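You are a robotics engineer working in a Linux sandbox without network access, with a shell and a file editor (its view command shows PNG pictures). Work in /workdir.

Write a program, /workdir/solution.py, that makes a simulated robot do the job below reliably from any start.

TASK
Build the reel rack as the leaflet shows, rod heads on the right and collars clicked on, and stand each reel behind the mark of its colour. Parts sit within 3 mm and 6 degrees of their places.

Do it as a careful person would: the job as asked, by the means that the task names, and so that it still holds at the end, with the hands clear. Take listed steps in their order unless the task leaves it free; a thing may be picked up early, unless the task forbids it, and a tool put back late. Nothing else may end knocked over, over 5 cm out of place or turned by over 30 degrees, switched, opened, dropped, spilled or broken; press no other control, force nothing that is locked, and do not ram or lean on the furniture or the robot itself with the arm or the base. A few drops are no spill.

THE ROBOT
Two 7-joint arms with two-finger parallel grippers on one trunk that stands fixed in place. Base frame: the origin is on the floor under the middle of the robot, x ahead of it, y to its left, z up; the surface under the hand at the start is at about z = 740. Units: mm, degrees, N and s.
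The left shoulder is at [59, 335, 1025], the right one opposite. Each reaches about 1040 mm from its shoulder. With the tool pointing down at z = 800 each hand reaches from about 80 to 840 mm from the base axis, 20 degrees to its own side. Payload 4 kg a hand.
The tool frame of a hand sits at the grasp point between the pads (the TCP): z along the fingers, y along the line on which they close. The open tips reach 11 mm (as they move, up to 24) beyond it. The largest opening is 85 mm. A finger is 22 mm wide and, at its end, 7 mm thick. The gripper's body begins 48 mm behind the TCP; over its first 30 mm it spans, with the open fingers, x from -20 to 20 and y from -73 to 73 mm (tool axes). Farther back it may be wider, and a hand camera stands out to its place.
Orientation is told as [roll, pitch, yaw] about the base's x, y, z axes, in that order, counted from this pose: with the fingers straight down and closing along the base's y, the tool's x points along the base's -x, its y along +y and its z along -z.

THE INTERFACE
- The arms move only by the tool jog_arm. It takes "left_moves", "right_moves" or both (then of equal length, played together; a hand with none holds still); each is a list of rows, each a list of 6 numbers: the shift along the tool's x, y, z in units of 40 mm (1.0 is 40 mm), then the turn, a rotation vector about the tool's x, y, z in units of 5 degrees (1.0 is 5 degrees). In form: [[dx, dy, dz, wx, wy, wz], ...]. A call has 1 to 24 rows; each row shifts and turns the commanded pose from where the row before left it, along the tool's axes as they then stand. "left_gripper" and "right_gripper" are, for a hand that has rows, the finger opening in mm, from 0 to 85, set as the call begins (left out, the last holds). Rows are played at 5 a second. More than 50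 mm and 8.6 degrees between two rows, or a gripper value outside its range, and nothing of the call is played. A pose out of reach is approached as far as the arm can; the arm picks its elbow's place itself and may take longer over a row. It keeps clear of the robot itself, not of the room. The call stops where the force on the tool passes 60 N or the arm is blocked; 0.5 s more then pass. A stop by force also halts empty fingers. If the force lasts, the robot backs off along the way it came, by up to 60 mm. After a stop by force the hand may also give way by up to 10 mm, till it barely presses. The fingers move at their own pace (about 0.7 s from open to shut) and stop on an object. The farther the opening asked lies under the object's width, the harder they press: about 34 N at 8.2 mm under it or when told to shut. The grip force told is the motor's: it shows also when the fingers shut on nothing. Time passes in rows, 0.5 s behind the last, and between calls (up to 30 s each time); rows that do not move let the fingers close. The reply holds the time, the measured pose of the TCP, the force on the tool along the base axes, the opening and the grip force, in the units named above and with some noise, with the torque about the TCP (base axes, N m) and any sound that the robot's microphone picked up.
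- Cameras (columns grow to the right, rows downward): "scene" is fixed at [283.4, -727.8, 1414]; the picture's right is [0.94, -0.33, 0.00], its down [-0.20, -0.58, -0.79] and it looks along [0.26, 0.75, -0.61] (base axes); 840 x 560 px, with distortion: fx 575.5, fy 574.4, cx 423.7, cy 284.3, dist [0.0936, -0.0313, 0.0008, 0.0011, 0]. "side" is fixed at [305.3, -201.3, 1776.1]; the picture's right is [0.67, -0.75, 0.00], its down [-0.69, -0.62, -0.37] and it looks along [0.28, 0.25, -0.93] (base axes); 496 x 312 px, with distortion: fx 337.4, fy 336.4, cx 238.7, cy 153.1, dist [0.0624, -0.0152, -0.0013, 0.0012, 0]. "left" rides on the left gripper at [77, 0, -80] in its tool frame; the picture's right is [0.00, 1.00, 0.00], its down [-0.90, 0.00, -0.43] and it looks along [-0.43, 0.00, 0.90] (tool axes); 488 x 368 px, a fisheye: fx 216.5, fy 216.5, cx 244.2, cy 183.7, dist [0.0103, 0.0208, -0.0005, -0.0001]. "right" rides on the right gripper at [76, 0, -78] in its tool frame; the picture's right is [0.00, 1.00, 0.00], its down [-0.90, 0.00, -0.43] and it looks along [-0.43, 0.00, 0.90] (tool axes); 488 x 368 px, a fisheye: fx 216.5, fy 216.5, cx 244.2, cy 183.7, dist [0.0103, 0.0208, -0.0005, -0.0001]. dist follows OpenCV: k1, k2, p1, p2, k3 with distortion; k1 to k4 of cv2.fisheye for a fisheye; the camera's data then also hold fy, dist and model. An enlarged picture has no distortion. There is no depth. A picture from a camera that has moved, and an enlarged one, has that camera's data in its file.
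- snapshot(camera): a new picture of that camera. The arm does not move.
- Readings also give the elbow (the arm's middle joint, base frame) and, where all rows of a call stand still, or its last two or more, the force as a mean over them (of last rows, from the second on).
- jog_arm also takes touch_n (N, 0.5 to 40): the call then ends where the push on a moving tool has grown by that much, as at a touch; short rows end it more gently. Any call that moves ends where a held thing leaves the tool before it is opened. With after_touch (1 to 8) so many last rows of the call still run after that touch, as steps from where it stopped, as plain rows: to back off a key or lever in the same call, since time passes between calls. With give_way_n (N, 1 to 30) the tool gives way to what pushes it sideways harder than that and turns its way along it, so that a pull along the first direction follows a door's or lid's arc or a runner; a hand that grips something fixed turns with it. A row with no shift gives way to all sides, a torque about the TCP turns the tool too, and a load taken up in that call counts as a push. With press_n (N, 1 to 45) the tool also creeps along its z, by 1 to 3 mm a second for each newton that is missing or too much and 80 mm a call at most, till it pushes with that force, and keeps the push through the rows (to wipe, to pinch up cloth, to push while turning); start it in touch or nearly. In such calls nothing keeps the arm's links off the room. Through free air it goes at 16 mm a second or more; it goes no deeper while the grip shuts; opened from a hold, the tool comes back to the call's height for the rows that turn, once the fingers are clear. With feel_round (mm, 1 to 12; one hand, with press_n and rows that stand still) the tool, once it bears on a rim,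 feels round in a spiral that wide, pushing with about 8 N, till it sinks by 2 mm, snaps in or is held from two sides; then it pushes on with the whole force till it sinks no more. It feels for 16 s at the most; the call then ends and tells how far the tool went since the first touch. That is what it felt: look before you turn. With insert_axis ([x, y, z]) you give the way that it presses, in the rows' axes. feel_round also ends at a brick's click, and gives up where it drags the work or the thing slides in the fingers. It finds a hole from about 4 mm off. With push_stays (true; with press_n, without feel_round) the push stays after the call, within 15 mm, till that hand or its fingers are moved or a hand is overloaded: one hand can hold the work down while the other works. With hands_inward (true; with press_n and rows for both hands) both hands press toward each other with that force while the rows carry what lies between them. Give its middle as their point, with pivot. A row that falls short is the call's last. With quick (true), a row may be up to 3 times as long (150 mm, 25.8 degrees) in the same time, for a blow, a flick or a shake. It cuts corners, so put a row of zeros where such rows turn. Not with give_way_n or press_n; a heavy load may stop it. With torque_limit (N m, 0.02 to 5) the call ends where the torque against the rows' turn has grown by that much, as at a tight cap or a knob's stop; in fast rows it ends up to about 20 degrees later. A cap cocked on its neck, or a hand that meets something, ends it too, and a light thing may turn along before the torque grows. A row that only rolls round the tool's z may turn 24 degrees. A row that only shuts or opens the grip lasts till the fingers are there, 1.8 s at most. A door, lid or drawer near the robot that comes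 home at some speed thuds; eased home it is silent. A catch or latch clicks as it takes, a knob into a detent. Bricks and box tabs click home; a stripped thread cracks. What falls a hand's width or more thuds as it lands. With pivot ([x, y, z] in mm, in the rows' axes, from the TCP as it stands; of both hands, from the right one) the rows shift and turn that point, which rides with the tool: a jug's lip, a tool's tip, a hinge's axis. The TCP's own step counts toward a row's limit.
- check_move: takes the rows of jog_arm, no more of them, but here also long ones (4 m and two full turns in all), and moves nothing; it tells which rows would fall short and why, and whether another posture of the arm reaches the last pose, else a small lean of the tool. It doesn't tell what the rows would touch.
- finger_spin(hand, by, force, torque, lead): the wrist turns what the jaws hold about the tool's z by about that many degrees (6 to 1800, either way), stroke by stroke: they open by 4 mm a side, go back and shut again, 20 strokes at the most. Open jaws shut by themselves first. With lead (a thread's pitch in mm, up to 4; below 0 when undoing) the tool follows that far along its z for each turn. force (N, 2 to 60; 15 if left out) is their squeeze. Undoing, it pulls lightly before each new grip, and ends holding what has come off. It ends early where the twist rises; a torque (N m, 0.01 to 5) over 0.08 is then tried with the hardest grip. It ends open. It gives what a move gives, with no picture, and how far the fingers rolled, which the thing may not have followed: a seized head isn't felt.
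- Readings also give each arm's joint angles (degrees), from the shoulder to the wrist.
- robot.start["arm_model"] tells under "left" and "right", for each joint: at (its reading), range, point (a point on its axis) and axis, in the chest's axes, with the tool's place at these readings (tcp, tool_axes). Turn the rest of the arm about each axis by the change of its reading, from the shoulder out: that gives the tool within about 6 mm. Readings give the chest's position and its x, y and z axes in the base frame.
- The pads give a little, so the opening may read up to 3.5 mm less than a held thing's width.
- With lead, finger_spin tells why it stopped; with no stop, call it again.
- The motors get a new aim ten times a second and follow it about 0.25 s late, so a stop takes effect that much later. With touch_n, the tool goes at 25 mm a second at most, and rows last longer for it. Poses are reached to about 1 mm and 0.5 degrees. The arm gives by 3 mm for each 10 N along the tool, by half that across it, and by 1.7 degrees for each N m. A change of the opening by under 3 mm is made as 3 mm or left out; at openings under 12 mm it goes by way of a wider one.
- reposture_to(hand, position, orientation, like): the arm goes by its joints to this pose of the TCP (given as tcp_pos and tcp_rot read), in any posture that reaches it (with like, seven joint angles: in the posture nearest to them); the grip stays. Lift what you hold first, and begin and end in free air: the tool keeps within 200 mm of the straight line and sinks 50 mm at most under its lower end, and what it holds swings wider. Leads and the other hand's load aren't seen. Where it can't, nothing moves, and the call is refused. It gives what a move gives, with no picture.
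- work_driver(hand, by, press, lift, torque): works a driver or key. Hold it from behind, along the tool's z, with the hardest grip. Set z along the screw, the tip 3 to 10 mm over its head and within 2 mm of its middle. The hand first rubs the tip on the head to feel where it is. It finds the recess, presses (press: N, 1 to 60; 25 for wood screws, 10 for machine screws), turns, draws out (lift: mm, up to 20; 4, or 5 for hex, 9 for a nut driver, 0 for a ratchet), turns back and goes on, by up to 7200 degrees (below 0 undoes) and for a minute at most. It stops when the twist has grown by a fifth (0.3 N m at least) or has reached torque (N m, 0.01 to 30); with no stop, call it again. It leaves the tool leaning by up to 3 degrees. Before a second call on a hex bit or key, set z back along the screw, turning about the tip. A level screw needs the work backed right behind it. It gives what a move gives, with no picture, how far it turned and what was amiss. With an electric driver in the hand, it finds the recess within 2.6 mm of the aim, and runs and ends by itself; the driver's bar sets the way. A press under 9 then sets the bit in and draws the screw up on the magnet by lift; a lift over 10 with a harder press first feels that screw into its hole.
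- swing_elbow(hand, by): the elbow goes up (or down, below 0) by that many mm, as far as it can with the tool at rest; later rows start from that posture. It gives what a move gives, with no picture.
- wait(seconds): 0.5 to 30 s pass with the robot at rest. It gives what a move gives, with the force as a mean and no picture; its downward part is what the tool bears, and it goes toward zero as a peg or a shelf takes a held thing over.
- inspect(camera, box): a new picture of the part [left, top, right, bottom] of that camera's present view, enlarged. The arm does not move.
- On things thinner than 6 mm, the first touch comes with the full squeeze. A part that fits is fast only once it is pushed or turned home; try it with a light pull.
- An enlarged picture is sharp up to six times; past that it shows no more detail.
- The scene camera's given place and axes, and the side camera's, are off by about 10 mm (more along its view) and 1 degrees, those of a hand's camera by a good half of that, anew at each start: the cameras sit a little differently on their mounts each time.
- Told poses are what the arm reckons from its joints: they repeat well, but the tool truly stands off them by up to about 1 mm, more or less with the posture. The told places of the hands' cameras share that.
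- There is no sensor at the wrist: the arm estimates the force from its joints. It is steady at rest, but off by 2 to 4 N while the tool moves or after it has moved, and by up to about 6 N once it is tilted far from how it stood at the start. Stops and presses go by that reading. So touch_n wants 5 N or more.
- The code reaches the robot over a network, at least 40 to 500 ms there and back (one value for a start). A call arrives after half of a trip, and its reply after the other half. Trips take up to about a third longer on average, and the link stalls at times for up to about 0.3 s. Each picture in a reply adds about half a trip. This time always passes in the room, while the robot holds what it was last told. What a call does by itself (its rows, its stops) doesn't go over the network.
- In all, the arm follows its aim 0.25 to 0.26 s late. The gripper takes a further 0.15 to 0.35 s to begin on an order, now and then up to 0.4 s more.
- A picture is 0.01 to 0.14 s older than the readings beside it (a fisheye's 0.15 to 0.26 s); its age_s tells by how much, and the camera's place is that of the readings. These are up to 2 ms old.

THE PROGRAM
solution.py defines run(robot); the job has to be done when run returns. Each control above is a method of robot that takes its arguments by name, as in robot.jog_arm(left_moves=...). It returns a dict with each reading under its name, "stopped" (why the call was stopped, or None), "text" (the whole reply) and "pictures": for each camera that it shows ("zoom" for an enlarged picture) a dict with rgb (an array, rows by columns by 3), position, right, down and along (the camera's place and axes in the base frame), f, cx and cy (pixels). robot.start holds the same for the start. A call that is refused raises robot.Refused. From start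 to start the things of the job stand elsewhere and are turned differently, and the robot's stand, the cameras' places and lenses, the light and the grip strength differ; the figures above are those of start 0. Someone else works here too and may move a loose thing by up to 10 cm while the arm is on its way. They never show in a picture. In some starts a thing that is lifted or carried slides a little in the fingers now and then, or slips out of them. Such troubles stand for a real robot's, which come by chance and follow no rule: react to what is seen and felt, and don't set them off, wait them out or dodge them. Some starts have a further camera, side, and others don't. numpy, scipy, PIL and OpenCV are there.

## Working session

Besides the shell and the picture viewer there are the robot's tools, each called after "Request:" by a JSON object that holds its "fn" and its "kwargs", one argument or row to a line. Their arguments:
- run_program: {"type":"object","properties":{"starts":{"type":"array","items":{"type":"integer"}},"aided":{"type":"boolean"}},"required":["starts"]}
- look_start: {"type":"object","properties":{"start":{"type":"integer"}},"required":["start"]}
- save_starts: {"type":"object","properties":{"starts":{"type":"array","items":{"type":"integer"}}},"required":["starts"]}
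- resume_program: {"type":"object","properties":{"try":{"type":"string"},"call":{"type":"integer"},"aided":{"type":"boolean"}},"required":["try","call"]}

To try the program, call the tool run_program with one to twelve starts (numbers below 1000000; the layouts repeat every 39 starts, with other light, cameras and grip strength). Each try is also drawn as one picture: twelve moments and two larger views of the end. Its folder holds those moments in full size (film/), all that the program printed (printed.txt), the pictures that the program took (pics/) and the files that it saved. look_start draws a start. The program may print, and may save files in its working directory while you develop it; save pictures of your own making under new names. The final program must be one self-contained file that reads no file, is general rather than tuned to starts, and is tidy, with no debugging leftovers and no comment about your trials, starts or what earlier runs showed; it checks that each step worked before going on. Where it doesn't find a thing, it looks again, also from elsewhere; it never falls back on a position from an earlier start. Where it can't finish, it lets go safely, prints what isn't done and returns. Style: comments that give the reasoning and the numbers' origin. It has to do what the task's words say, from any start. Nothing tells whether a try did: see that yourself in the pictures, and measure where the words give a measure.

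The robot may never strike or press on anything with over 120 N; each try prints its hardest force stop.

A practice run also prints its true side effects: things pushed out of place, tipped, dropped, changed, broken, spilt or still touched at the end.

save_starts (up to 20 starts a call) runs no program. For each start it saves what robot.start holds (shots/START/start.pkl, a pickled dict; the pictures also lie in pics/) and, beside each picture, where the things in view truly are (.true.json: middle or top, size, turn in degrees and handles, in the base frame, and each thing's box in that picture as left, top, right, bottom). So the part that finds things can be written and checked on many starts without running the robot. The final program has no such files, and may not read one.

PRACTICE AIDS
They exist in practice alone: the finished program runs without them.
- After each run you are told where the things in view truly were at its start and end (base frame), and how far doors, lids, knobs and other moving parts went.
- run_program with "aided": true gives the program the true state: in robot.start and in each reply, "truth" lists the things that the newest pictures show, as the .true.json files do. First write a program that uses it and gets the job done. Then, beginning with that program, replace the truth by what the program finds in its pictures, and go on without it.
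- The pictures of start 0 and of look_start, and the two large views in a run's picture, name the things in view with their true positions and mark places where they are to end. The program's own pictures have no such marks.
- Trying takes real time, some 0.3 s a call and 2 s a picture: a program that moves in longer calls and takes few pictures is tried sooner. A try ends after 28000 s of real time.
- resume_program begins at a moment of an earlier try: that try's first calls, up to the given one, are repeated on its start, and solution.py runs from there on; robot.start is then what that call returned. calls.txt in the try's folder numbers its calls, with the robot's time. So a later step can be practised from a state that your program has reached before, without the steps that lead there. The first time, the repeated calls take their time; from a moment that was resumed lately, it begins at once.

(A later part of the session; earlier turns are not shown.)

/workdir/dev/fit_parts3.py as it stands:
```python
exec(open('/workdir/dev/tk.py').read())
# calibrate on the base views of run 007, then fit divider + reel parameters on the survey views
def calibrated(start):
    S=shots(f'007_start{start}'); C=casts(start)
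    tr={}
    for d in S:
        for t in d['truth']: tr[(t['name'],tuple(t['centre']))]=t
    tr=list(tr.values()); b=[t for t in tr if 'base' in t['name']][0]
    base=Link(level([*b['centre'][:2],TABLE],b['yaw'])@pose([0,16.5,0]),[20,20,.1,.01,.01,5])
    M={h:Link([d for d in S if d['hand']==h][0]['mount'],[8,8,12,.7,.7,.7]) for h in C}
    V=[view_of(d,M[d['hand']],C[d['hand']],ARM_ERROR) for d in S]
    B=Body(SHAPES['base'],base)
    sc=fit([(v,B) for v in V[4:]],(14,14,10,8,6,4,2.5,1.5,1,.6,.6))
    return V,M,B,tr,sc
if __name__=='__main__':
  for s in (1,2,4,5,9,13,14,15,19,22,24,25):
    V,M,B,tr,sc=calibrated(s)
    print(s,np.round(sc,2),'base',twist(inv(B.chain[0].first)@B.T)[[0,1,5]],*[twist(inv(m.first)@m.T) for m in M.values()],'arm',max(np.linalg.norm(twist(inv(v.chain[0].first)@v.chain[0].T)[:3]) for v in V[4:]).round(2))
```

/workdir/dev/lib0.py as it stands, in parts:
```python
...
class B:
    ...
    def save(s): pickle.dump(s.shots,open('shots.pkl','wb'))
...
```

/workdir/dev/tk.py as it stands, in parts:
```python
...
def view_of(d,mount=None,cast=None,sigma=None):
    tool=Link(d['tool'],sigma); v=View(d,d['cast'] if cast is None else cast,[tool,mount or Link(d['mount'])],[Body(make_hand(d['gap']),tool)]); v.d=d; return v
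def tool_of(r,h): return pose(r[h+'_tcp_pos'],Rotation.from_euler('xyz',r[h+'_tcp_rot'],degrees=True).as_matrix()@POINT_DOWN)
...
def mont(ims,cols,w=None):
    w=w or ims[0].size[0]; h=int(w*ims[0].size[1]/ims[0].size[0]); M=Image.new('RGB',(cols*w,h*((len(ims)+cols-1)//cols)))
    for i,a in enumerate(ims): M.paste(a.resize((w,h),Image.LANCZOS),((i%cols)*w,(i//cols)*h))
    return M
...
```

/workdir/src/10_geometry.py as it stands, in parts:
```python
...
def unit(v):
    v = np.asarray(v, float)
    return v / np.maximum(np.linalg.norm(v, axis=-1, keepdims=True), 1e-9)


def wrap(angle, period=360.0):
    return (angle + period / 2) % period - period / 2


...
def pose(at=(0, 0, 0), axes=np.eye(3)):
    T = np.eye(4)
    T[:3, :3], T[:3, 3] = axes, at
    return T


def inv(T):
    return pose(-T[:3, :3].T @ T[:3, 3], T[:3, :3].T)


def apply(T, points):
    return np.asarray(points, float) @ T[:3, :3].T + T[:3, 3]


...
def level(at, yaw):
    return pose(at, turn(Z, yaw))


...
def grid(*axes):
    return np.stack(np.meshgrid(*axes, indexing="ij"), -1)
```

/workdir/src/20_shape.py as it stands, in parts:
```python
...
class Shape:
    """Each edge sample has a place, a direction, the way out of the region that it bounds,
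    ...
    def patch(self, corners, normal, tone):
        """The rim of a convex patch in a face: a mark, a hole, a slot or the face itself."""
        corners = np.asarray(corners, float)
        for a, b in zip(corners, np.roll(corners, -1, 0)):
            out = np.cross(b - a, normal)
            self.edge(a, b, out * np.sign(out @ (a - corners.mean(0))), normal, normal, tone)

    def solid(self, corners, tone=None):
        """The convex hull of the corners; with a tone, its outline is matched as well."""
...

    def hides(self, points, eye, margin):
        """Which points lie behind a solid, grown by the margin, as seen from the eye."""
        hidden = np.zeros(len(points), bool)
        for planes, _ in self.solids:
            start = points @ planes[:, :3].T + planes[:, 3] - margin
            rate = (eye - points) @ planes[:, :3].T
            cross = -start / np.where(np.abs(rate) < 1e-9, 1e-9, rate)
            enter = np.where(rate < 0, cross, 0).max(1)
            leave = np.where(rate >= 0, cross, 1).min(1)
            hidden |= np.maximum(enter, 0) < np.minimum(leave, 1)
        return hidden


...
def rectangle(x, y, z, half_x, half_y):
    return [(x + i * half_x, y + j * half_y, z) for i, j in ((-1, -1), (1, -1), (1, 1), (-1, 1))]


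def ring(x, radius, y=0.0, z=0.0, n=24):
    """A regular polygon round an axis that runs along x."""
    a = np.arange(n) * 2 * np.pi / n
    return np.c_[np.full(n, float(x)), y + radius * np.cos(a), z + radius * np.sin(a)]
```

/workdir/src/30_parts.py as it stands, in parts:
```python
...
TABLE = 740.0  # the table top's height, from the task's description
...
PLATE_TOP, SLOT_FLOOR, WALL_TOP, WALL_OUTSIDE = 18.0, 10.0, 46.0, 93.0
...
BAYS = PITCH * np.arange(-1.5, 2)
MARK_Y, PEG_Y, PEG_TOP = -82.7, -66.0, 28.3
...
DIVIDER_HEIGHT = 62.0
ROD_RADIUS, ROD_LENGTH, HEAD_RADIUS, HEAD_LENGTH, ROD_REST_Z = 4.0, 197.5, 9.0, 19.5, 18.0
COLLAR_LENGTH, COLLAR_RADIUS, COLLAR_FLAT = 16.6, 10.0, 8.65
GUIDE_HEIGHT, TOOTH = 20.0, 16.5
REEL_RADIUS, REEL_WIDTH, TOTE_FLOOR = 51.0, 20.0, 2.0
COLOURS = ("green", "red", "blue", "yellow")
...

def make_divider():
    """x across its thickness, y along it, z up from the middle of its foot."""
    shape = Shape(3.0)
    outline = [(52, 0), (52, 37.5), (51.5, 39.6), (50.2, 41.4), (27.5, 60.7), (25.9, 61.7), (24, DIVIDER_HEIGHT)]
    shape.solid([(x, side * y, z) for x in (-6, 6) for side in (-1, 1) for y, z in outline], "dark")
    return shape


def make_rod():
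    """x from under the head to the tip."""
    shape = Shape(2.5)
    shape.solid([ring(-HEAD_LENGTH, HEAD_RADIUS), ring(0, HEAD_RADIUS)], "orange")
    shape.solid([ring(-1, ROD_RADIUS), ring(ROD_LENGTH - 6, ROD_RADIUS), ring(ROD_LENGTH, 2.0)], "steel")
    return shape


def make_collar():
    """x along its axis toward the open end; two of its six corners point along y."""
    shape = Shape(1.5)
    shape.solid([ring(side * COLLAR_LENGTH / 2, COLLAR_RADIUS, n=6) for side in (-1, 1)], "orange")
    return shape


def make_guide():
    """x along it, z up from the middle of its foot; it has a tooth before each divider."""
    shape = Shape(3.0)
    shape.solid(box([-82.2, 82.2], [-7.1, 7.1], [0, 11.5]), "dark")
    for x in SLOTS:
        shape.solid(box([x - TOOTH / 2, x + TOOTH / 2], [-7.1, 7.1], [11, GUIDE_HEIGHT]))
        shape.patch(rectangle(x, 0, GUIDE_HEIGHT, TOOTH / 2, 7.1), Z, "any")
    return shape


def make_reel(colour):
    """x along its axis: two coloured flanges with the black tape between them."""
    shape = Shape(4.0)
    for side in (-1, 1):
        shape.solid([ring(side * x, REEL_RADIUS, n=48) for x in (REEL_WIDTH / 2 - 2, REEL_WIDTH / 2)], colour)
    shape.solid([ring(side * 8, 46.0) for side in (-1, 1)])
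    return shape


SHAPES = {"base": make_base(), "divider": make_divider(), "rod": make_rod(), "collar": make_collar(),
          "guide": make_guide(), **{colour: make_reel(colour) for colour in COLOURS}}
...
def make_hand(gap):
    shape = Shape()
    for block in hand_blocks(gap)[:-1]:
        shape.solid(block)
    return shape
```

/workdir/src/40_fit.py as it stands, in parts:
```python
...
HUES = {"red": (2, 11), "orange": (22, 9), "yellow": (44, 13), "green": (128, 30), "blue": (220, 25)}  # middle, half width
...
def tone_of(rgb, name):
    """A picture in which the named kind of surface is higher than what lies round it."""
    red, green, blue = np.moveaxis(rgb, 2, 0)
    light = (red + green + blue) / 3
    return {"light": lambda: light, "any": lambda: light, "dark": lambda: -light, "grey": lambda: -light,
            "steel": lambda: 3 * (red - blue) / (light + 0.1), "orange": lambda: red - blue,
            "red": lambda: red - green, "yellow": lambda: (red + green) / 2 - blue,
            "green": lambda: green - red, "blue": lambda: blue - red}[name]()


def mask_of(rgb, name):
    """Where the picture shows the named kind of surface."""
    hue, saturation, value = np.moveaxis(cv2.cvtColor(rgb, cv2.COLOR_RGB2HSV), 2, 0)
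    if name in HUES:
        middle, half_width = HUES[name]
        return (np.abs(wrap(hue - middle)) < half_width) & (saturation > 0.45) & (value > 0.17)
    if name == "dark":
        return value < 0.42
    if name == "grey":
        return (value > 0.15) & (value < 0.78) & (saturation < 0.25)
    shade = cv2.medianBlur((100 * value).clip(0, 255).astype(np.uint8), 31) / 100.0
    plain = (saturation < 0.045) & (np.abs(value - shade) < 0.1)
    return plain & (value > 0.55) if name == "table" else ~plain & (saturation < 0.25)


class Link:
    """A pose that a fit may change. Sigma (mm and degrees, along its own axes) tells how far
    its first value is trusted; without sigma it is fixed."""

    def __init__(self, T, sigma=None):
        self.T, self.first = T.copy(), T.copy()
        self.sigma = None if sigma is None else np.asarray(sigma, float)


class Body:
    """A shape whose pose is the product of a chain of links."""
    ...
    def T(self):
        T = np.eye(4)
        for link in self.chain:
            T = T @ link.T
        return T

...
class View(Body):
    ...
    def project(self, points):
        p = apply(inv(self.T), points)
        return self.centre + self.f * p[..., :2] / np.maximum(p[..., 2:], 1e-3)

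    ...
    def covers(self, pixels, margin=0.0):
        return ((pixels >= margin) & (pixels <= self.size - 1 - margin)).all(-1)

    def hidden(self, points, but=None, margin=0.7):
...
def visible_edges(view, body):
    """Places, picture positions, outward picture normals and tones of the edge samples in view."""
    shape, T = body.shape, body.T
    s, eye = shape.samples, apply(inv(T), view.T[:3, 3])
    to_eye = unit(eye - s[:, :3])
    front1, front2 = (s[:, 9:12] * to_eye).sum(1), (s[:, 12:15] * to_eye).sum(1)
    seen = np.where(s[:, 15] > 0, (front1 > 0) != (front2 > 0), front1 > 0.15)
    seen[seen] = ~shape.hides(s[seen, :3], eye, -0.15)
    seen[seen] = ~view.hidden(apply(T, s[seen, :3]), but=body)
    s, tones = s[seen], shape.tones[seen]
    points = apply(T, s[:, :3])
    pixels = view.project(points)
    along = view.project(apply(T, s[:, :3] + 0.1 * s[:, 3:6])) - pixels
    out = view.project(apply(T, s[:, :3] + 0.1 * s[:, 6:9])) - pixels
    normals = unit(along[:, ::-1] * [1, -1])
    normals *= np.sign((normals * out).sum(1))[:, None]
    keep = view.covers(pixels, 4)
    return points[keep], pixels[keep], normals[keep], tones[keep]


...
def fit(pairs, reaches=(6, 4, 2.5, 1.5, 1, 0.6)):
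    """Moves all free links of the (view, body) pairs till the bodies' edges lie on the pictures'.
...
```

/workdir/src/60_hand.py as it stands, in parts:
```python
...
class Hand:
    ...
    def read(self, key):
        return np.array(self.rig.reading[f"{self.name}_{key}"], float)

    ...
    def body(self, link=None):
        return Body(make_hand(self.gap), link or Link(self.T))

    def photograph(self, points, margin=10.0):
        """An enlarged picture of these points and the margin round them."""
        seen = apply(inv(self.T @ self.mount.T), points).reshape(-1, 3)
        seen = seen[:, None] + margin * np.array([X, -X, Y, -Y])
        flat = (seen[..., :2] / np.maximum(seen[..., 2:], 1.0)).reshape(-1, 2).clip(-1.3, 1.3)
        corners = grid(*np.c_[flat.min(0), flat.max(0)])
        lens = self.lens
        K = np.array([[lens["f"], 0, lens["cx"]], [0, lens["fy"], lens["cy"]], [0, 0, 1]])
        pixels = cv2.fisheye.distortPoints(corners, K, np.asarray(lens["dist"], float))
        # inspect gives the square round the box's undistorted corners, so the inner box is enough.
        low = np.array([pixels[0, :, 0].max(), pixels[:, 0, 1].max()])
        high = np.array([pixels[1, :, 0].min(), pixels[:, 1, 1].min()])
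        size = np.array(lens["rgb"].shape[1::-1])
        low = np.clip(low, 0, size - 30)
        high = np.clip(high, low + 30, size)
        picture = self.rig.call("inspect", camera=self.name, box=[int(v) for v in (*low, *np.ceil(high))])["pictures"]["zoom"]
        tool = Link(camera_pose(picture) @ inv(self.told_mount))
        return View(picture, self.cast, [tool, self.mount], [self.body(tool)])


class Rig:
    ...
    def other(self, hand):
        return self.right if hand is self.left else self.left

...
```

View /workdir/tmp/a.png

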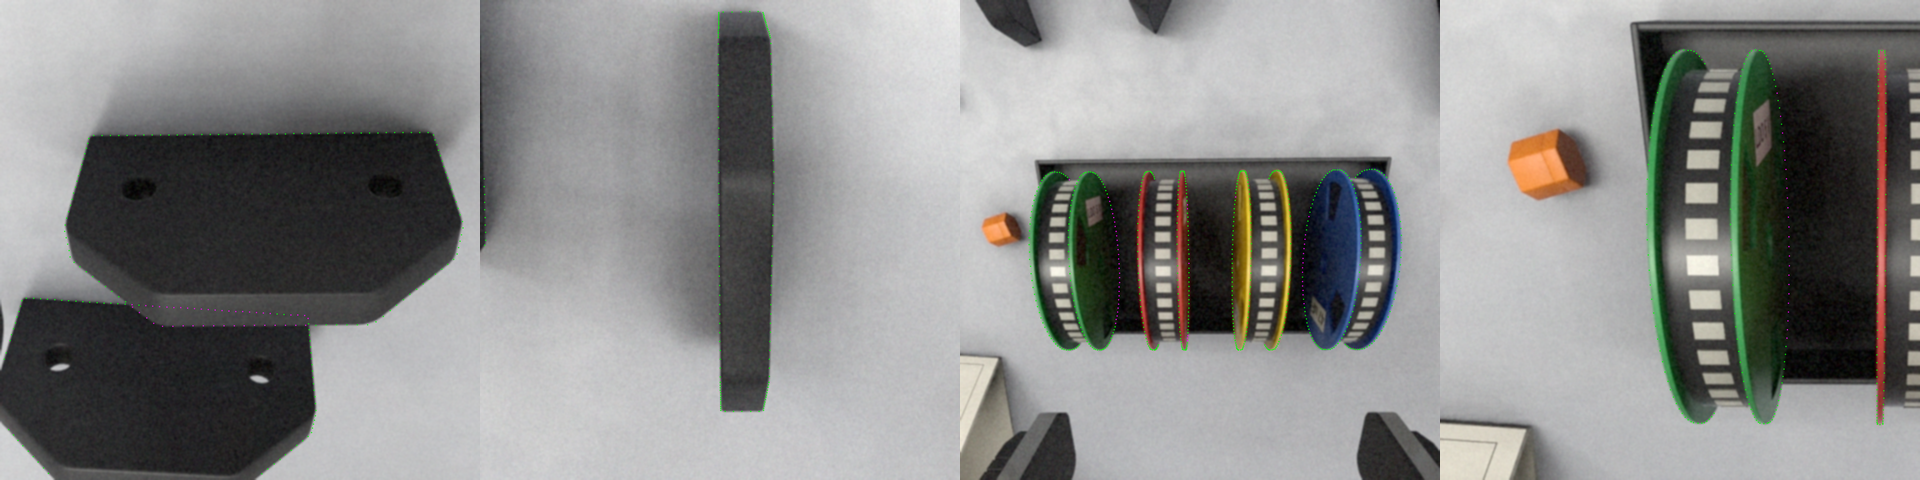

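```bash
cd /workdir && python3 - <<'E'
s=open('src/30_parts.py').read()
a=s.index('def make_divider'); b=s.index('def make_collar')
s=s[:a]+'''def make_divider():
    """x across its thickness, y along it, z up from the middle of its foot; its edges are bevelled."""
    shape = Shape(3.0)
    shape.solid([(face * (6 - 0.7 * (1 - inset)), end * (y - 0.6 * inset), z + rise * inset)
                 for face in (-1, 1) for end in (-1, 1) for inset in (0, 1)
                 for y, z, rise in ((52, 0, 0.6), (52, 39.5, -0.3), (26.3, DIVIDER_HEIGHT, -0.6))], "dark")
    return shape


def make_rod():
    """x from under the head to the tip. The shaft mirrors the table at its rim, so it looks 1 mm thinner."""
    shape = Shape(2.5)
    shape.solid([ring(-HEAD_LENGTH, HEAD_RADIUS), ring(0, HEAD_RADIUS)], "orange")
    shape.solid([ring(-1, ROD_RADIUS - 0.5), ring(ROD_LENGTH - 6.4, ROD_RADIUS - 0.5), ring(ROD_LENGTH, 1.5)], "steel")
    return shape


'''+s[b:]
s=s.replace("4.0, 197.5, 9.0, 19.5, 18.0","4.0, 197.0, 9.0, 19.6, 18.0")
s=s.replace('[0, 11.5]), "dark")','[0, 11.5]), "grey")').replace("[11, GUIDE_HEIGHT]))\n",'[11, GUIDE_HEIGHT]), "grey")\n').replace('''        shape.patch(rectangle(x, 0, GUIDE_HEIGHT, TOOTH / 2, 7.1), Z, "any")\n''','')
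s=s.replace("REEL_WIDTH / 2 - 2,","REEL_WIDTH / 2 - 1.5,").replace("ring(side * 8, 46.0)","ring(side * 8, 47.0)")
open('src/30_parts.py','w').write(s)

s=open('src/20_shape.py').read()
s=s.replace('''    def hides(self''','''    def facing(self, eyes):
        """For each eye, which samples it would see if nothing stood in the way."""
        s = self.samples
        rays = np.asarray(eyes)[..., None, :] - s[:, :3]
        front1, front2 = (rays * s[:, 9:12]).sum(-1), (rays * s[:, 12:15]).sum(-1)
        return np.where(s[:, 15] > 0, (front1 > 0) != (front2 > 0), front1 > 0.15 * np.linalg.norm(rays, axis=-1))

    def contains(self, points, margin):
        """Which points lie in a solid, grown by the margin."""
        return np.any([(points @ planes[:, :3].T + planes[:, 3] < margin).all(-1) for planes, _ in self.solids], 0)

    def hides(self''')
open('src/20_shape.py','w').write(s)
s=open('src/40_fit.py').read()
a=s.index('    to_eye = unit(eye'); b=s.index('    seen[seen] = ~shape.hides')
s=s[:a]+'    seen = shape.facing(eye)\n'+s[b:]
a=s.index('    shade = cv2.medianBlur'); b=s.index('\n\nclass Link')
s=s[:a]+'''    if name == "steel":
        return (np.abs(tone_of(rgb, name) - 0.4) < 0.28) & (value > 0.42)
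    return (saturation < 0.045) & (value > 0.6) & (value < 1.25)  # the table
'''+s[b:]
open('src/40_fit.py','w').write(s)
s=open('src/60_hand.py').read()
s=s.replace("[self.body(tool)])","[self.body(tool), self.rig.other(self).body()])")
open('src/60_hand.py','w').write(s)
t=open('dev/tk.py').read().replace("[Body(make_hand(d['gap']),tool)]","[Body(make_hand(d['gap']),tool),Body(make_hand(d['other'][1]),Link(d['other'][0]))]")
open('dev/tk.py','w').write(t)
E
cat > src/50_detect.py <<'E'


# ----------------------------------------------------------------------------
# Finding parts on the table
# ----------------------------------------------------------------------------

class Lie:
    """One way in which a part can lie: its pose above the origin, the turn after which it looks
    the same, a point on it that shows its colour from any side, and the tones to look for."""

    def __init__(self, T, period, anchor, *tones):
        self.T, self.period, self.anchor, self.tones = T, period, apply(T, anchor), tones


LIES = {
    "base": [Lie(pose(), 360, (BAYS[0], MARK_Y, PLATE_TOP), *COLOURS)],
    "divider": [Lie(pose(), 180, (0, 0, 31), "dark")],
    "rod": [Lie(pose([0, 0, ROD_REST_Z]), 360, (-10, 0, 0), "orange", "steel")],
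    "collar": [Lie(pose([0, 0, COLLAR_FLAT]), 180, (0, 0, 0), "orange")],
    "guide": [Lie(pose(), 180, (0, 0, 10), "grey")],
    **{colour: [Lie(pose([0, 0, TOTE_FLOOR + REEL_RADIUS]), 360, (9.2, 0, 50), colour)] for colour in COLOURS}}

ON_TABLE = [10, 10, 0.4, 0.1, 0.1, 8]  # the freedom of a part that rests on the table
WORK_AREA = np.array([[270, -620], [900, 620]])  # the table within the arms' reach


class Part(Body):
    """A part that rests on the table: the first link is its place and yaw, the second how it lies."""

    def __init__(self, kind, lie, T):
        super().__init__(SHAPES[kind], Link(T, ON_TABLE), Link(lie.T))
        self.kind, self.lie, self.merit = kind, lie, 0.0

    @property
    def middle(self):
        corners = self.shape.corners()
        return apply(self.T, (corners.min(0) + corners.max(0)) / 2)


def guesses(view, kind, lie, area, count):
    """The likeliest places of a part that lies so. Its outline is tried at every yaw on every spot of
    its colour, in a map of the picture at the anchor's height with cells of 1 mm."""
    shape, eye, height = SHAPES[kind], view.T[:3, 3], TABLE + lie.anchor[2]
    wanted = np.isin(shape.tones, lie.tones)
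    extent = np.linalg.norm(apply(lie.T, shape.samples[wanted, :3]) - lie.anchor, axis=1).max()
    yaws = np.arange(0, lie.period, min(15.0, np.degrees(4 / extent)))  # the far end moves by 4 mm a step
    poses = np.array([level((0, 0, 0), yaw) @ pose(-lie.anchor) @ lie.T for yaw in yaws])
    rim = int(extent + 60)
    corner = area[0] - rim
    cells = grid(np.arange(corner[0], area[1, 0] + rim), np.arange(corner[1], area[1, 1] + rim), [height])[:, :, 0]
    pixels = (view.project(cells) - 0.5).astype(np.float32)
    maps = np.array([cv2.GaussianBlur(cv2.remap(view.mask(tone), pixels, None, cv2.INTER_LINEAR), (0, 0), 1.2)
                     for tone in lie.tones])
    layer = np.array([lie.tones.index(tone) if tone in lie.tones else 0 for tone in shape.tones])
    seeds = np.argwhere(maps[0, rim:-rim:3, rim:-rim:3] > 0.2) * 3 + rim
    seeds = seeds[~view.hidden(cells[tuple(seeds.T)], margin=4.0)]
    tiles, found = seeds // 48 @ [1000, 1], []
    for tile in np.unique(tiles):  # within a tile, the outline looks much the same
        spots = seeds[tiles == tile]
        near_eye = eye - cells[tuple(spots.T)].mean(0)
        seen = shape.facing(np.einsum("nij,ni->nj", poses[:, :3, :3], near_eye - poses[:, :3, 3])) & wanted
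        evenly = (np.arange(40) / 40 * seen.sum(1)[:, None]).astype(int)
        chosen = np.take_along_axis(np.argsort(~seen, 1, kind="stable"), evenly, 1)
        s = shape.samples[chosen]
        rays = [np.einsum("nij,nkj->nki", poses[:, :3, :3], s[..., :3] + 0.1 * way) + poses[:, None, :3, 3] - near_eye
                for way in (0, s[..., 3:6], s[..., 6:9])]
        at, along, out = (near_eye[:2] - ray[..., :2] * near_eye[2] / np.minimum(ray[..., 2:], -1) for ray in rays)
        normals = unit((along - at)[..., ::-1] * [1, -1])
        normals *= np.sign((normals * (out - at)).sum(-1))[..., None]
        score = 0
        for offset, weight in ((-1.5, 1.0), (2.5, -0.6)):
            probes = np.round(at + offset * normals).clip(-rim, rim - 1).astype(int)
            index = layer[chosen] * maps[0].size + probes @ [maps.shape[2], 1]
            score = score + weight * maps.ravel()[(spots @ [maps.shape[2], 1])[:, None, None] + index].mean(2)
        found += [(row.max(), *spot, yaws[row.argmax()]) for row, spot in zip(score, spots)]
    parts, taken = [], []
    for score, i, j, yaw in sorted(found, reverse=True)[:40 * count]:
        if len(parts) < count and score > 0.15 and all(np.hypot(i - k, j - m) > 10 for k, m in taken):
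            taken.append((i, j))
            parts.append(Part(kind, lie, level([*cells[i, j, :2], TABLE], yaw) @ pose([*-lie.anchor[:2], 0])))
    return parts


def in_sight(view, body):
    """The share of the body's outline that is in the picture and not hidden."""
    facing = body.shape.facing(apply(inv(body.T), view.T[:3, 3]))
    points = apply(body.T, body.shape.samples[facing, :3])
    return np.mean(view.covers(view.project(points), 4) & ~view.hidden(points, but=body))


def refine(part, views, reaches=(4, 3, 2, 1.2, 0.8)):
    """Fits the part to the pictures that show it. Its merit is the share of its outline that was found,
    where a picture that shows less than two thirds of it counts for less."""
    shares = np.array([in_sight(view, part) for view in views])
    views, shares = [view for view, share in zip(views, shares) if share > 0.3], shares[shares > 0.3]
    part.merit = 0.0
    if views:
        part.merit = np.dot(fit([(view, part) for view in views], reaches), shares) / max(shares.sum(), 0.67)
    return part


def find(kind, views, area=WORK_AREA, count=6, lies=None):
    """The parts of a kind that the pictures show, best first."""
    tried = [refine(part, views) for view in views for lie in lies or LIES[kind]
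             for part in guesses(view, kind, lie, area, count)]
    parts = []
    for part in sorted(tried, key=lambda part: -part.merit):
        if not any(overlap(part, other) for other in parts):
            parts.append(part)
    return parts


def overlap(a, b, margin=0.0):
    return b.shape.contains(apply(inv(b.T) @ a.T, a.shape.samples[::3, :3]), margin).any()
E
cat > dev/test_find.py <<'E'
exec(open('/workdir/dev/fit_parts3.py').read().split("if __name__")[0])
import time
NAME={'divider':'black divider','rod':'steel rod','collar':'orange collar','guide':'grey tape guide','base':'reel rack base',**{c:c+' reel' for c in COLOURS}}
kinds=sys.argv[1].split(','); starts=[int(a) for a in sys.argv[2:]] or (1,2,4,5,9,13,14,15,19,22,24,25)
for s in starts:
    V,M,B,tr,sc=calibrated(s); V=V[:4]
    for m in M.values():
        m.sigma=None
        if kinds==['base']: m.T=m.first
    for v in V: v.chain[0].sigma=None
    for k in kinds:
        t0=time.process_time(); P=find(k,V,count=10 if k in('divider','collar') else 4); T=[t for t in tr if t['name']==NAME[k]]
        out=[];hit=0
        for p in P[:len(T)+3]:
            d=min([np.linalg.norm(p.middle-t['centre']) for t in T]+[999])
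            out.append('%.2f'%p.merit+(':%.0f'%d if d<(25 if k=='base' else 6) else '(X%d,%d)'%tuple(p.middle[:2]))); hit+=d<6
        print(s,k,'%d/%d'%(hit,len(T)),' '.join(out),'%.1fs'%(time.process_time()-t0))
E
export OMP_NUM_THREADS=1; (python3 dev/test_find.py divider > tmp/o1 2>&1 & python3 dev/test_find.py base > tmp/o2 2>&1; wait); cat tmp/o1 tmp/o2
```

```text
1 divider 5/5 1.00:2 0.97:2 0.96:1 0.68:2 0.64:2 0.53(X708,43) 0.52(X698,202) 0.35(X717,105) 1.6s
2 divider 5/5 1.00:1 0.86:0 0.85:0 0.70:0 0.67:1 0.53(X639,141) 0.53(X656,302) 0.40(X665,247) 1.6s
4 divider 5/5 0.95:1 0.90:0 0.90:1 0.88:0 0.84:1 0.68(X714,425) 0.65(X699,253) 0.58(X870,-60) 1.3s
5 divider 5/5 1.00:2 1.00:2 0.94:1 0.93:2 0.74:0 0.59(X743,303) 0.48(X674,194) 0.47(X733,250) 1.4s
9 divider 4/5 1.00:0 0.99:1 0.99:1 0.98:0 0.60(X723,178) 0.54(X664,300) 0.31(X732,214) 1.4s
13 divider 5/5 1.00:1 1.00:1 0.76:2 0.70:1 0.69:0 0.52(X655,223) 0.43(X639,115) 1.5s
14 divider 5/5 1.00:1 1.00:1 0.99:0 0.96:0 0.88:1 0.62(X679,304) 0.57(X724,149) 0.53(X889,-201) 1.5s
15 divider 5/5 1.00:2 0.99:2 0.98:2 0.97:2 0.75:2 0.62(X683,319) 0.46(X726,257) 1.5s
19 divider 5/5 1.00:1 1.00:1 1.00:1 0.80:1 0.74:2 0.57(X742,61) 0.51(X746,260) 0.48(X699,186) 1.4s
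22 divider 5/5 0.98:2 0.98:1 0.94:2 0.91:1 0.86:2 0.55(X692,160) 0.51(X650,302) 0.35(X692,189) 1.4s
24 divider 5/5 1.00:1 1.00:1 1.00:2 0.99:1 0.99:1 0.57(X694,121) 0.53(X685,229) 0.49(X756,79) 1.5s
25 divider 5/5 1.00:0 1.00:0 0.99:1 0.96:1 0.96:0 0.61(X880,-225) 0.54(X694,276) 0.53(X876,-207) 1.4s
1 base 1/1 0.66:1 0.17(X740,170) 1.4s
2 base 0/1 0.45:8 0.20(X698,167) 1.9s
4 base 0/1 0.65:12 0.20(X600,391) 0.10(X364,-657) 1.7s
5 base 0/1 0.71:8 0.18(X740,235) 1.5s
9 base 0/1 0.16(X715,339) 1.1s
13 base 0/1 0.46:7 0.16(X696,199) 1.4s
14 base 1/1 0.64:5 0.30(X741,268) 1.4s
15 base 0/1 0.62:8 0.21(X759,396) 1.3s
19 base 0/1 0.56:7 0.22(X760,186) 1.2s
22 base 1/1 0.63:3 0.16(X676,249) 1.5s
24 base 1/1 0.94:3 0.23(X721,218) 1.9s
25 base 0/1 0.27(X780,361) 0.19(X767,330) 1.2s
```

```bash
cd /workdir && export OMP_NUM_THREADS=1; (python3 dev/test_find.py rod,guide > tmp/o1 2>&1 & python3 dev/test_find.py collar,green,red,blue,yellow > tmp/o2 2>&1; wait); cat tmp/o1; grep collar tmp/o2;  grep -v collar tmp/o2 | awk '{printf "%s %s %s %s %s | ", $1,$2,$4,$5,$NF; if(NR%4==0) print ""}'; python3 - <<'E'
import glob
from PIL import Image
ims=[]
for s in (9,25):
    fs=sorted(glob.glob(f'runs/007_start{s}/v/*.png'))[:4]
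    ims+= [Image.open(f).resize((360,360)) for f in (fs[0],fs[3])]
M=Image.new('RGB',(360*4,360))
for i,a in enumerate(ims): M.paste(a,((i%4)*360,0))
M.save('tmp/m.png')
E
```

```text
1 rod 2/2 0.80:1 0.71:1 0.38(X638,589) 0.28(X680,-48) 0.22(X639,480) 3.6s
1 guide 1/1 0.70:2 0.34(X695,185) 0.24(X539,209) 0.22(X522,77) 2.1s
2 rod 2/2 0.83:0 0.75:1 0.49(X587,634) 0.21(X836,-35) 0.20(X782,222) 3.9s
2 guide 1/1 0.70:1 0.61(X622,-273) 0.42(X634,171) 0.24(X458,-154) 2.3s
4 rod 1/2 0.58:2 0.36(X613,-132) 0.31(X594,678) 0.29(X828,149) 0.25(X832,36) 3.1s
4 guide 1/1 0.69:2 0.54(X624,-156) 0.53(X666,381) 2.1s
5 rod 2/2 0.82:1 0.68:1 0.34(X881,-125) 0.31(X900,637) 0.29(X822,209) 3.2s
5 guide 1/1 0.72:2 0.42(X677,206) 0.27(X511,-6) 0.18(X462,98) 2.2s
9 rod 2/2 0.65:2 0.53:1 0.40(X637,635) 0.28(X866,107) 0.24(X770,383) 3.7s
9 guide 1/1 0.67:1 0.40(X769,-244) 0.36(X671,250) 0.34(X719,-245) 2.1s
13 rod 0/2 0.38(X566,587) 0.38(X660,-324) 0.26(X830,151) 0.23(X830,-159) 0.20(X844,58) 4.1s
13 guide 1/1 0.65:2 0.45(X676,-361) 0.42(X652,198) 2.4s
14 rod 2/2 0.85:1 0.68:2 0.42(X637,635) 0.24(X851,44) 0.20(X750,350) 3.4s
14 guide 1/1 0.82:1 0.55(X610,-299) 0.37(X673,281) 0.27(X486,266) 2.0s
15 rod 2/2 0.61:1 0.47:1 0.41(X883,179) 0.14(X673,138) 2.8s
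15 guide 1/1 0.75:2 0.55(X906,197) 0.46(X692,348) 0.20(X441,314) 2.0s
19 rod 2/2 0.87:1 0.64:1 0.37(X862,619) 0.33(X639,596) 0.29(X639,-128) 3.5s
19 guide 1/1 0.76:1 0.33(X716,56) 0.27(X693,153) 0.24(X580,213) 2.1s
22 rod 2/2 0.76:1 0.74:2 0.31(X592,690) 0.18(X607,15) 0.17(X842,-69) 3.6s
22 guide 1/1 0.72:1 0.48(X650,279) 0.20(X670,155) 2.1s
24 rod 2/2 0.57:1 0.50:2 0.32(X641,641) 0.25(X851,-149) 0.22(X919,619) 3.0s
24 guide 1/1 0.58:5 0.35(X689,204) 0.34(X778,-268) 0.26(X728,-277) 2.1s
25 rod 2/2 0.64:4 0.52:4 0.39(X636,684) 0.28(X830,73) 0.25(X934,-210) 2.4s
25 guide 0/1 0.53(X748,-49) 0.42(X764,-224) 0.41(X704,350) 0.38(X727,-207) 2.1s
1 collar 1/2 0.98:1 0.98(X624,448) 0.94(X628,502) 0.91(X630,392) 0.91(X627,337) 0.9s
2 collar 2/2 1.00(X580,493) 0.99(X577,437) 0.94:1 0.93(X574,549) 0.84:1 0.8s
4 collar 3/2 1.00(X579,537) 0.88(X582,593) 0.84:2 0.81:1 0.81:1 0.9s
5 collar 1/2 1.00(X748,-409) 1.00(X631,552) 1.00(X632,441) 0.98:1 0.94(X628,385) 0.7s
9 collar 1/2 1.00(X629,605) 0.97(X630,494) 0.94(X625,550) 0.93(X627,439) 0.90:2 0.8s
13 collar 0/2 1.00(X580,554) 1.00(X578,388) 0.99(X576,499) 0.96(X581,443) 0.83(X705,-422) 0.9s
14 collar 1/2 1.00:1 1.00(X627,437) 1.00(X625,547) 0.98(X629,603) 0.98(X630,493) 0.9s
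15 collar 1/2 0.92(X628,592) 0.91(X624,538) 0.81:1 0.74(X724,-233) 0.73(X775,-237) 0.9s
19 collar 0/2 1.00(X783,-440) 0.99(X625,447) 0.97(X630,391) 0.97(X629,501) 0.91(X628,336) 0.9s
22 collar 1/2 0.97(X577,550) 0.90(X582,493) 0.89(X581,604) 0.88:1 0.83(X579,438) 0.9s
24 collar 1/2 1.00(X797,-374) 1.00(X746,-377) 1.00(X630,554) 1.00(X628,388) 0.99:1 0.9s
25 collar 3/2 1.00(X630,543) 0.98(X628,488) 0.97:1 0.97:1 0.95:1 0.8s
1 green 0.94:3 0.6s 0.6s | 1 red 0.75:2 0.9s 0.9s | 1 blue 0.86:1 0.7s 0.7s | 1 yellow 0.93:2 0.7s 0.7s | 
2 green 0.89:2 0.9s 0.9s | 2 red 0.95:1 0.8s 0.8s | 2 blue 0.88:1 0.7s 0.7s | 2 yellow 0.97:1 0.7s 0.7s | 
4 green 0.86:1 0.12(X442,-538) 0.7s | 4 red 0.77:1 0.5s 0.5s | 4 blue 0.84:1 0.5s 0.5s | 4 yellow 0.92:1 0.5s 0.5s | 
5 green 0.73:2 0.05(X694,81) 0.8s | 5 red 0.78:2 0.7s 0.7s | 5 blue 0.77:2 0.6s 0.6s | 5 yellow 0.75:3 0.6s 0.6s | 
9 green 0.85:1 0.5s 0.5s | 9 red 0.77:2 0.6s 0.6s | 9 blue 0.85:2 0.22(X547,435) 0.6s | 9 yellow 0.68:1 0.63:2 0.6s | 
13 green 0.62:1 0.58:2 0.6s | 13 red 0.79:2 0.9s 0.9s | 13 blue 0.87:1 0.7s 0.7s | 13 yellow 0.89:1 0.7s 0.7s | 
14 green 0.93:1 0.6s 0.6s | 14 red 0.92:1 0.6s 0.6s | 14 blue 0.79:2 0.28(X556,454) 0.6s | 14 yellow 0.90:1 0.6s 0.6s | 
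15 green 0.98:1 0.6s 0.6s | 15 red 0.89:1 0.21(X774,313) 0.5s | 15 blue 0.81:1 0.5s 0.5s | 15 yellow 0.84:1 0.6s 0.6s | 
19 green 0.95:2 0.7s 0.7s | 19 red 0.67:1 0.11(X679,83) 1.0s | 19 blue 0.89:1 0.7s 0.7s | 19 yellow 0.97:1 0.7s 0.7s | 
22 green 0.89:1 0.7s 0.7s | 22 red 0.85:1 0.6s 0.6s | 22 blue 0.84:2 0.26(X514,430) 0.7s | 22 yellow 0.69:1 0.11(X830,-69) 0.7s | 
24 green 0.81:1 0.8s 0.8s | 24 red 0.94:1 0.7s 0.7s | 24 blue 0.92:1 0.6s 0.6s | 24 yellow 0.96:1 0.7s 0.7s | 
25 green 0.91:1 0.6s 0.6s | 25 red 0.81:2 0.19(X781,278) 0.6s | 25 blue 0.85:2 0.23(X554,428) 0.5s | 25 yellow 0.99:2 0.4s 0.4s | 
```

View /workdir/tmp/m.png

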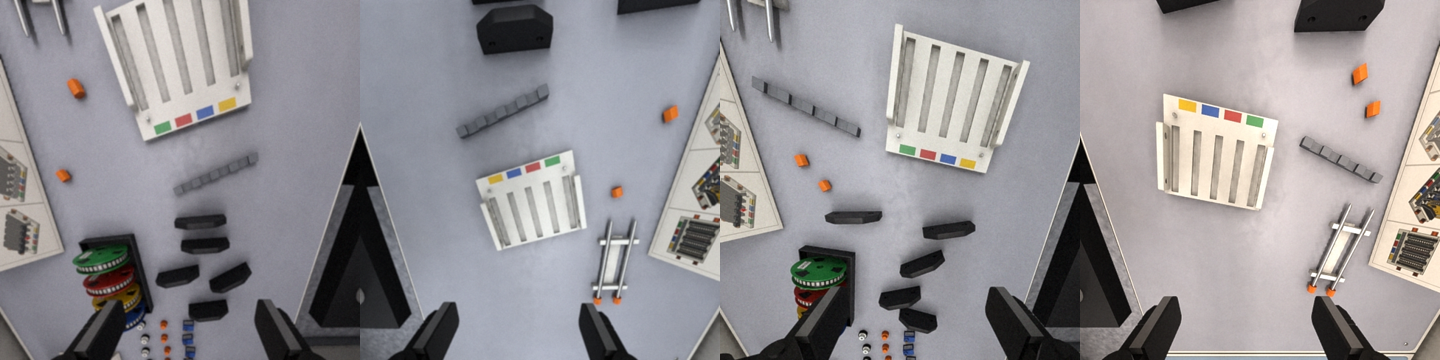

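```bash
cd /workdir && cat > dev/dbg1.py <<'E'
exec(open('/workdir/dev/fit_parts3.py').read().split("if __name__")[0])
ims=[]
for s in (9,25,13,4,1,24):
    V,M,B,tr,sc=calibrated(s)
    for v in V[:4]:
        px=v.project(apply(B.T,[(x,MARK_Y,18) for x in BAYS]))
        if v.covers(px).all():
            hsv=cv2.cvtColor(v.rgb,cv2.COLOR_RGB2HSV); print(s,*[hsv[int(p[1]),int(p[0])] for p in px]); break
    v=V[1] if s in(13,4,24) else V[0]
    if s in (13,4,25):
        ims+=[Image.fromarray((np.clip(v.rgb/1.5,0,1)*255).astype('u1')).crop((0,0,488,400)),Image.fromarray((np.dstack([v.mask('steel'),v.mask('grey'),v.mask('orange')])*255).astype('u1')).crop((0,0,488,400))]
mont(ims,3).save('tmp/a.png')
E
python3 dev/dbg1.py
```

```text
9 [124.33   0.37   1.08] [3.63 0.54 1.26] [221.51   0.44   1.07] [45.9   0.69  1.38]
25 [124.04   0.36   1.  ] [3.64 0.56 1.16] [221.92   0.51   1.04] [47.14  0.78  1.34]
13 [125.46   0.48   0.95] [4.92 0.66 1.2 ] [220.43   0.56   1.08] [48.75  0.76  1.39]
4 [127.59   0.52   0.89] [4.48 0.68 1.13] [220.1    0.57   1.04] [46.9   0.74  1.38]
1 [126.34   0.43   1.07] [4.59 0.55 1.33] [221.55   0.42   1.18] [49.22  0.6   1.38]
24 [127.46   0.48   0.8 ] [5.11 0.58 1.11] [221.75   0.45   1.09] [45.5   0.68  1.5 ]
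```

View /workdir/tmp/a.png

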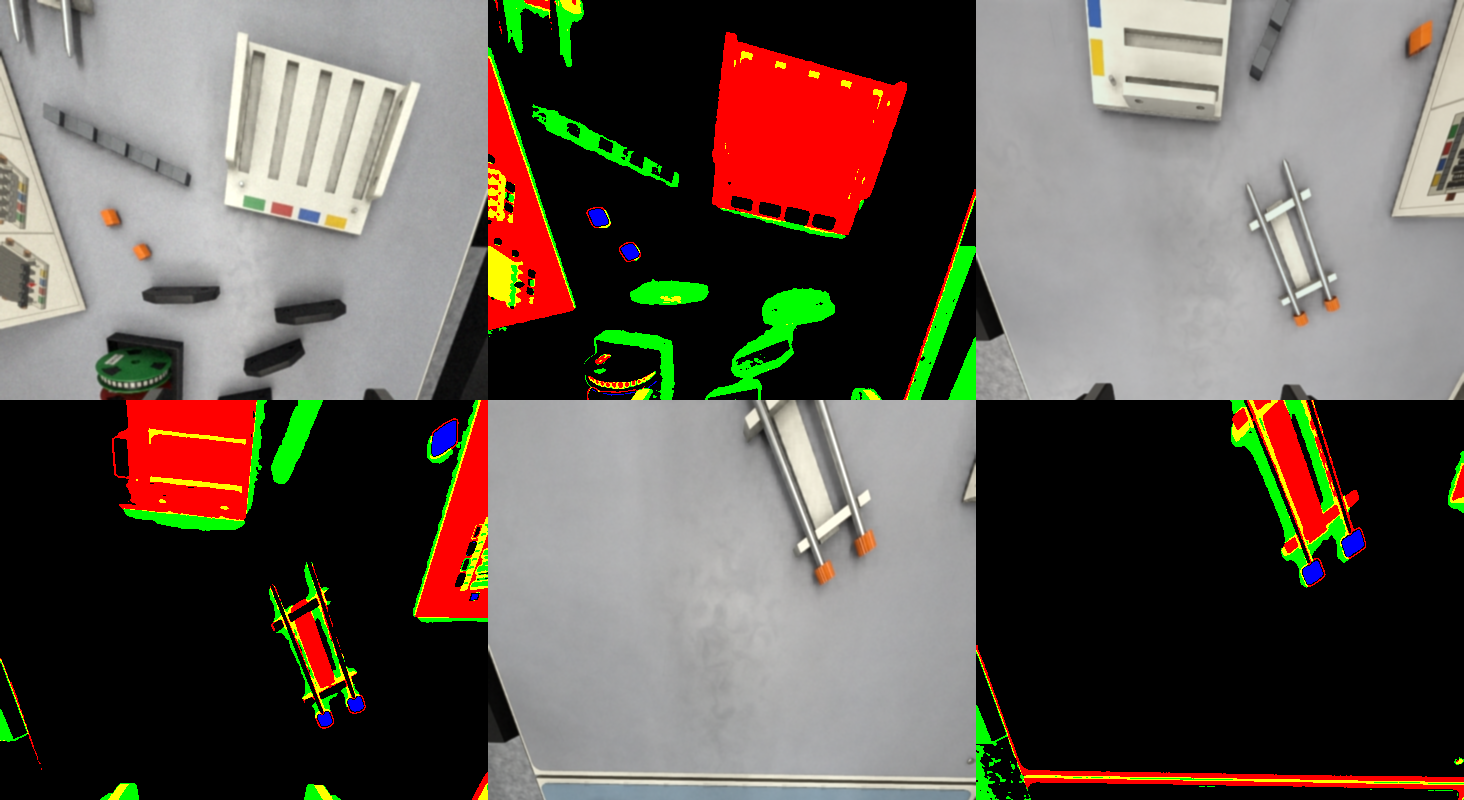

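```bash
cd /workdir && python3 - <<'E'
s=open('src/40_fit.py').read()
s=s.replace('''"steel": lambda: 3 * (red - blue) / (light + 0.1),''','''"steel": lambda: np.maximum(3 * (red - blue) / (light + 0.1), np.minimum(2 * light - 2.2, 0.3)),
           ''')
a=s.index('def mask_of'); b=s.index('class Link')
s=s[:a]+'''def mask_of(rgb, name):
    """Where the picture shows the named kind of surface."""
    hue, saturation, value = np.moveaxis(cv2.cvtColor(rgb, cv2.COLOR_RGB2HSV), 2, 0)
    if name in HUES:
        middle, half_width = HUES[name]
        return (np.abs(wrap(hue - middle)) < half_width) & (saturation > 0.25) & (value > 0.17)
    return {"dark": value < 0.45,
            "grey": (value > 0.25) & (value < 0.88) & (saturation < 0.1),
            "steel": (value > 0.35) & (saturation < 0.25),
            "table": (value > 0.55) & (value < 1.22) & (saturation < 0.045)}[name]


'''+s[b:]
open('src/40_fit.py','w').write(s)
s=open('src/50_detect.py').read()
a=s.index('    maps = np.array('); b=s.index('    layer =')
s=s[:a]+'''    masks, tones = (np.array([cv2.GaussianBlur(cv2.remap(image(tone), pixels, None, cv2.INTER_LINEAR), (0, 0), 1.0)
                              for tone in lie.tones]) for image in (view.mask, view.tone))
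'''+s[b:]
s=s.replace("np.argwhere(maps[0,","np.argwhere(masks[0,")
a=s.index('        score = 0\n'); b=s.index('        found +=')
s=s[:a]+'''        stride = [masks.shape[2], 1]
        inner, outer = ((spots @ stride)[:, None, None] + layer[chosen] * masks[0].size
                        + np.round(at + offset * normals).clip(-rim, rim - 1).astype(int) @ stride for offset in (-1.5, 2.5))
        contrast = np.clip((tones.take(inner) - tones.take(outer)) / 0.15, -0.3, 1)
        score = (masks.take(inner) * (0.3 + contrast)).mean(2)
'''+s[b:]
s=s.replace("score > 0.15","score > 0.3")
open('src/50_detect.py','w').write(s)
E
export OMP_NUM_THREADS=1; (python3 dev/test_find.py rod,base > tmp/o1 2>&1 & python3 dev/test_find.py guide,divider > tmp/o2 2>&1; wait); sort -k2,2 -s tmp/o1 tmp/o2
```

```text
1 base 1/1 0.94:3 0.18(X880,504) 0.17(X735,173) 1.7s
2 base 1/1 0.96:3 0.20(X665,234) 2.3s
4 base 1/1 0.90:3 0.21(X723,383) 1.7s
5 base 1/1 0.94:3 0.22(X735,208) 1.9s
9 base 1/1 0.88:2 0.33(X734,307) 1.8s
13 base 1/1 0.85:1 0.23:15 0.16(X690,201) 1.6s
14 base 1/1 0.97:1 0.33:16 0.24(X744,266) 1.7s
15 base 1/1 0.73:2 0.23(X761,402) 0.15(X521,-679) 1.9s
19 base 1/1 0.84:3 0.21(X881,496) 0.18(X752,187) 1.8s
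22 base 1/1 0.95:1 0.21(X709,285) 1.6s
24 base 1/1 0.96:2 0.23(X738,200) 2.1s
25 base 1/1 0.96:1 0.21(X771,355) 1.4s
1 divider 5/5 1.00:2 0.97:2 0.96:1 0.68:2 0.64:2 0.53(X708,43) 0.49(X751,233) 0.41(X742,187) 1.6s
2 divider 5/5 1.00:1 0.86:0 0.85:0 0.70:0 0.67:1 0.54(X639,141) 0.52(X667,301) 0.40(X665,247) 1.8s
4 divider 5/5 0.96:1 0.90:0 0.90:1 0.88:1 0.84:1 0.65(X699,253) 0.63(X713,425) 0.58(X871,-106) 1.4s
5 divider 5/5 1.00:2 1.00:2 0.94:1 0.93:2 0.74:0 0.59(X743,303) 0.48(X733,250) 0.46(X675,200) 1.6s
9 divider 5/5 1.00:0 1.00:2 0.99:1 0.99:1 0.98:0 0.60(X893,-131) 0.50(X673,219) 0.30(X734,213) 1.6s
13 divider 5/5 1.00:1 1.00:1 0.76:2 0.71:0 0.69:0 0.52(X655,223) 0.45(X733,255) 0.40(X677,63) 1.5s
14 divider 5/5 1.00:1 1.00:1 0.99:0 0.96:0 0.88:1 0.55(X893,-202) 0.54(X715,149) 0.51(X891,-185) 1.5s
15 divider 5/5 1.00:2 0.99:2 0.98:2 0.97:2 0.75:2 0.55(X714,414) 0.48(X714,261) 1.6s
19 divider 5/5 1.00:1 1.00:1 1.00:1 0.80:1 0.74:2 0.57(X742,61) 0.52(X699,214) 0.45(X760,257) 1.6s
22 divider 5/5 0.98:2 0.98:1 0.94:2 0.91:1 0.87:1 0.57(X882,-160) 0.54(X692,160) 0.52(X650,301) 1.4s
24 divider 5/5 1.00:1 1.00:1 1.00:2 0.99:1 0.98:1 0.57(X694,121) 0.49(X756,79) 0.48(X727,278) 1.7s
25 divider 5/5 1.00:0 1.00:0 0.99:1 0.96:1 0.96:0 0.63(X705,349) 0.61(X880,-225) 0.56(X880,-194) 1.5s
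1 guide 1/1 0.70:2 0.42(X528,624) 0.36(X479,32) 0.27(X874,445) 2.5s
2 guide 1/1 0.70:1 0.59(X622,-272) 0.40(X624,222) 0.27(X458,-158) 3.2s
4 guide 1/1 0.69:2 0.54(X626,-159) 0.44(X456,302) 0.33(X503,212) 2.6s
5 guide 1/1 0.72:2 0.41(X543,283) 0.34(X514,-17) 2.5s
9 guide 1/1 0.67:1 0.45(X730,-263) 0.43(X765,-208) 0.42(X464,279) 2.4s
13 guide 1/1 0.65:2 0.44(X588,275) 0.44(X661,-337) 2.6s
14 guide 1/1 0.82:1 0.62(X611,-309) 0.39(X613,334) 0.33(X440,280) 2.7s
15 guide 1/1 0.75:2 0.55(X906,197) 0.43(X433,261) 0.25(X620,177) 2.6s
19 guide 1/1 0.76:1 0.52(X529,624) 0.42(X634,229) 0.40(X591,47) 2.7s
22 guide 1/1 0.72:1 0.49(X579,-269) 0.47(X897,229) 0.42(X515,289) 2.7s
24 guide 1/1 0.69:1 0.42(X740,-275) 0.35(X625,319) 0.34(X778,-268) 2.4s
25 guide 1/1 0.61:1 0.42(X607,343) 0.38(X482,-117) 2.5s
1 rod 2/2 0.78:2 0.60:1 0.30(X680,-48) 0.29(X585,402) 0.22(X717,297) 5.2s
2 rod 2/2 0.86:0 0.80:1 0.39(X621,157) 0.36(X590,582) 0.34(X589,689) 5.4s
4 rod 2/2 0.73:1 0.69:2 0.31(X674,498) 0.30(X793,67) 0.26(X807,204) 4.6s
5 rod 2/2 0.73:4 0.71:1 0.38(X653,657) 0.33(X723,523) 0.27(X918,90) 4.2s
9 rod 2/2 0.69:2 0.52:1 0.37(X636,634) 0.31(X706,432) 0.23(X853,130) 5.1s
13 rod 1/2 0.83:1 0.69(X695,-311) 0.37(X884,45) 0.28(X491,334) 0.28(X825,-191) 5.3s
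14 rod 2/2 0.81:2 0.74:2 0.42(X637,636) 0.39(X913,87) 0.28(X562,511) 4.3s
15 rod 2/2 0.59:1 0.51:1 0.41(X883,179) 0.35(X530,561) 0.26(X584,670) 3.8s
19 rod 2/2 0.81:1 0.64:1 0.37(X724,451) 0.30(X639,-128) 0.30(X593,478) 4.8s
22 rod 2/2 0.81:2 0.76:1 0.33(X661,383) 0.31(X606,686) 0.30(X672,546) 5.6s
24 rod 2/2 0.69:2 0.43:4 0.35(X658,476) 0.35(X641,641) 0.30(X641,534) 4.3s
25 rod 1/2 0.60:3 0.57(X715,-219) 0.40(X637,684) 0.35(X713,480) 0.29(X897,66) 3.8s
```

```bash
cd /workdir && python3 - <<'E'
import pickle,numpy as np
np.set_printoptions(precision=0,suppress=True,linewidth=200)
o=[]
for s in range(26):
    st=pickle.load(open(f'shots/{s}/start.pkl','rb')); p=st['pictures']['scene']
    o.append('%d:%s f%d%s'%(s,np.array(p['position']),p['f'],'+' if 'side' in st['pictures'] else ''))
print(' '.join(o))
E
```

```text
0:[ 283. -728. 1414.] f575+ 1:[ 368. -661. 1521.] f587+ 2:[ 249.  645. 1428.] f602+ 3:[ 625.  582. 1578.] f567+ 4:[ 364. -533. 1435.] f585+ 5:[ 334.  801. 1686.] f746+ 6:[ 807.  484. 1532.] f554+ 7:[  57.  686. 1496.] f720+ 8:[ 266.  694. 1400.] f655+ 9:[ 759.  755. 1377.] f655+ 10:[ 402. -726. 1440.] f599+ 11:[ 215.  884. 1756.] f746+ 12:[ 692.  651. 1492.] f637+ 13:[ -66. 1187. 1836.] f746+ 14:[ 430. -687. 1486.] f525+ 15:[ 902.  720. 1493.] f608+ 16:[ 269. -726. 1461.] f679+ 17:[ 852.  596. 1462.] f588+ 18:[  73. -666. 1352.] f746+ 19:[ 396.  601. 1420.] f643+ 20:[ 302.  757. 1356.] f704+ 21:[ 153. -740. 1388.] f746+ 22:[ 290. -992. 1587.] f746+ 23:[ 824.  695. 1564.] f668+ 24:[ 218.  656. 1460.] f677+ 25:[ 415. -713. 1456.] f626+
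```

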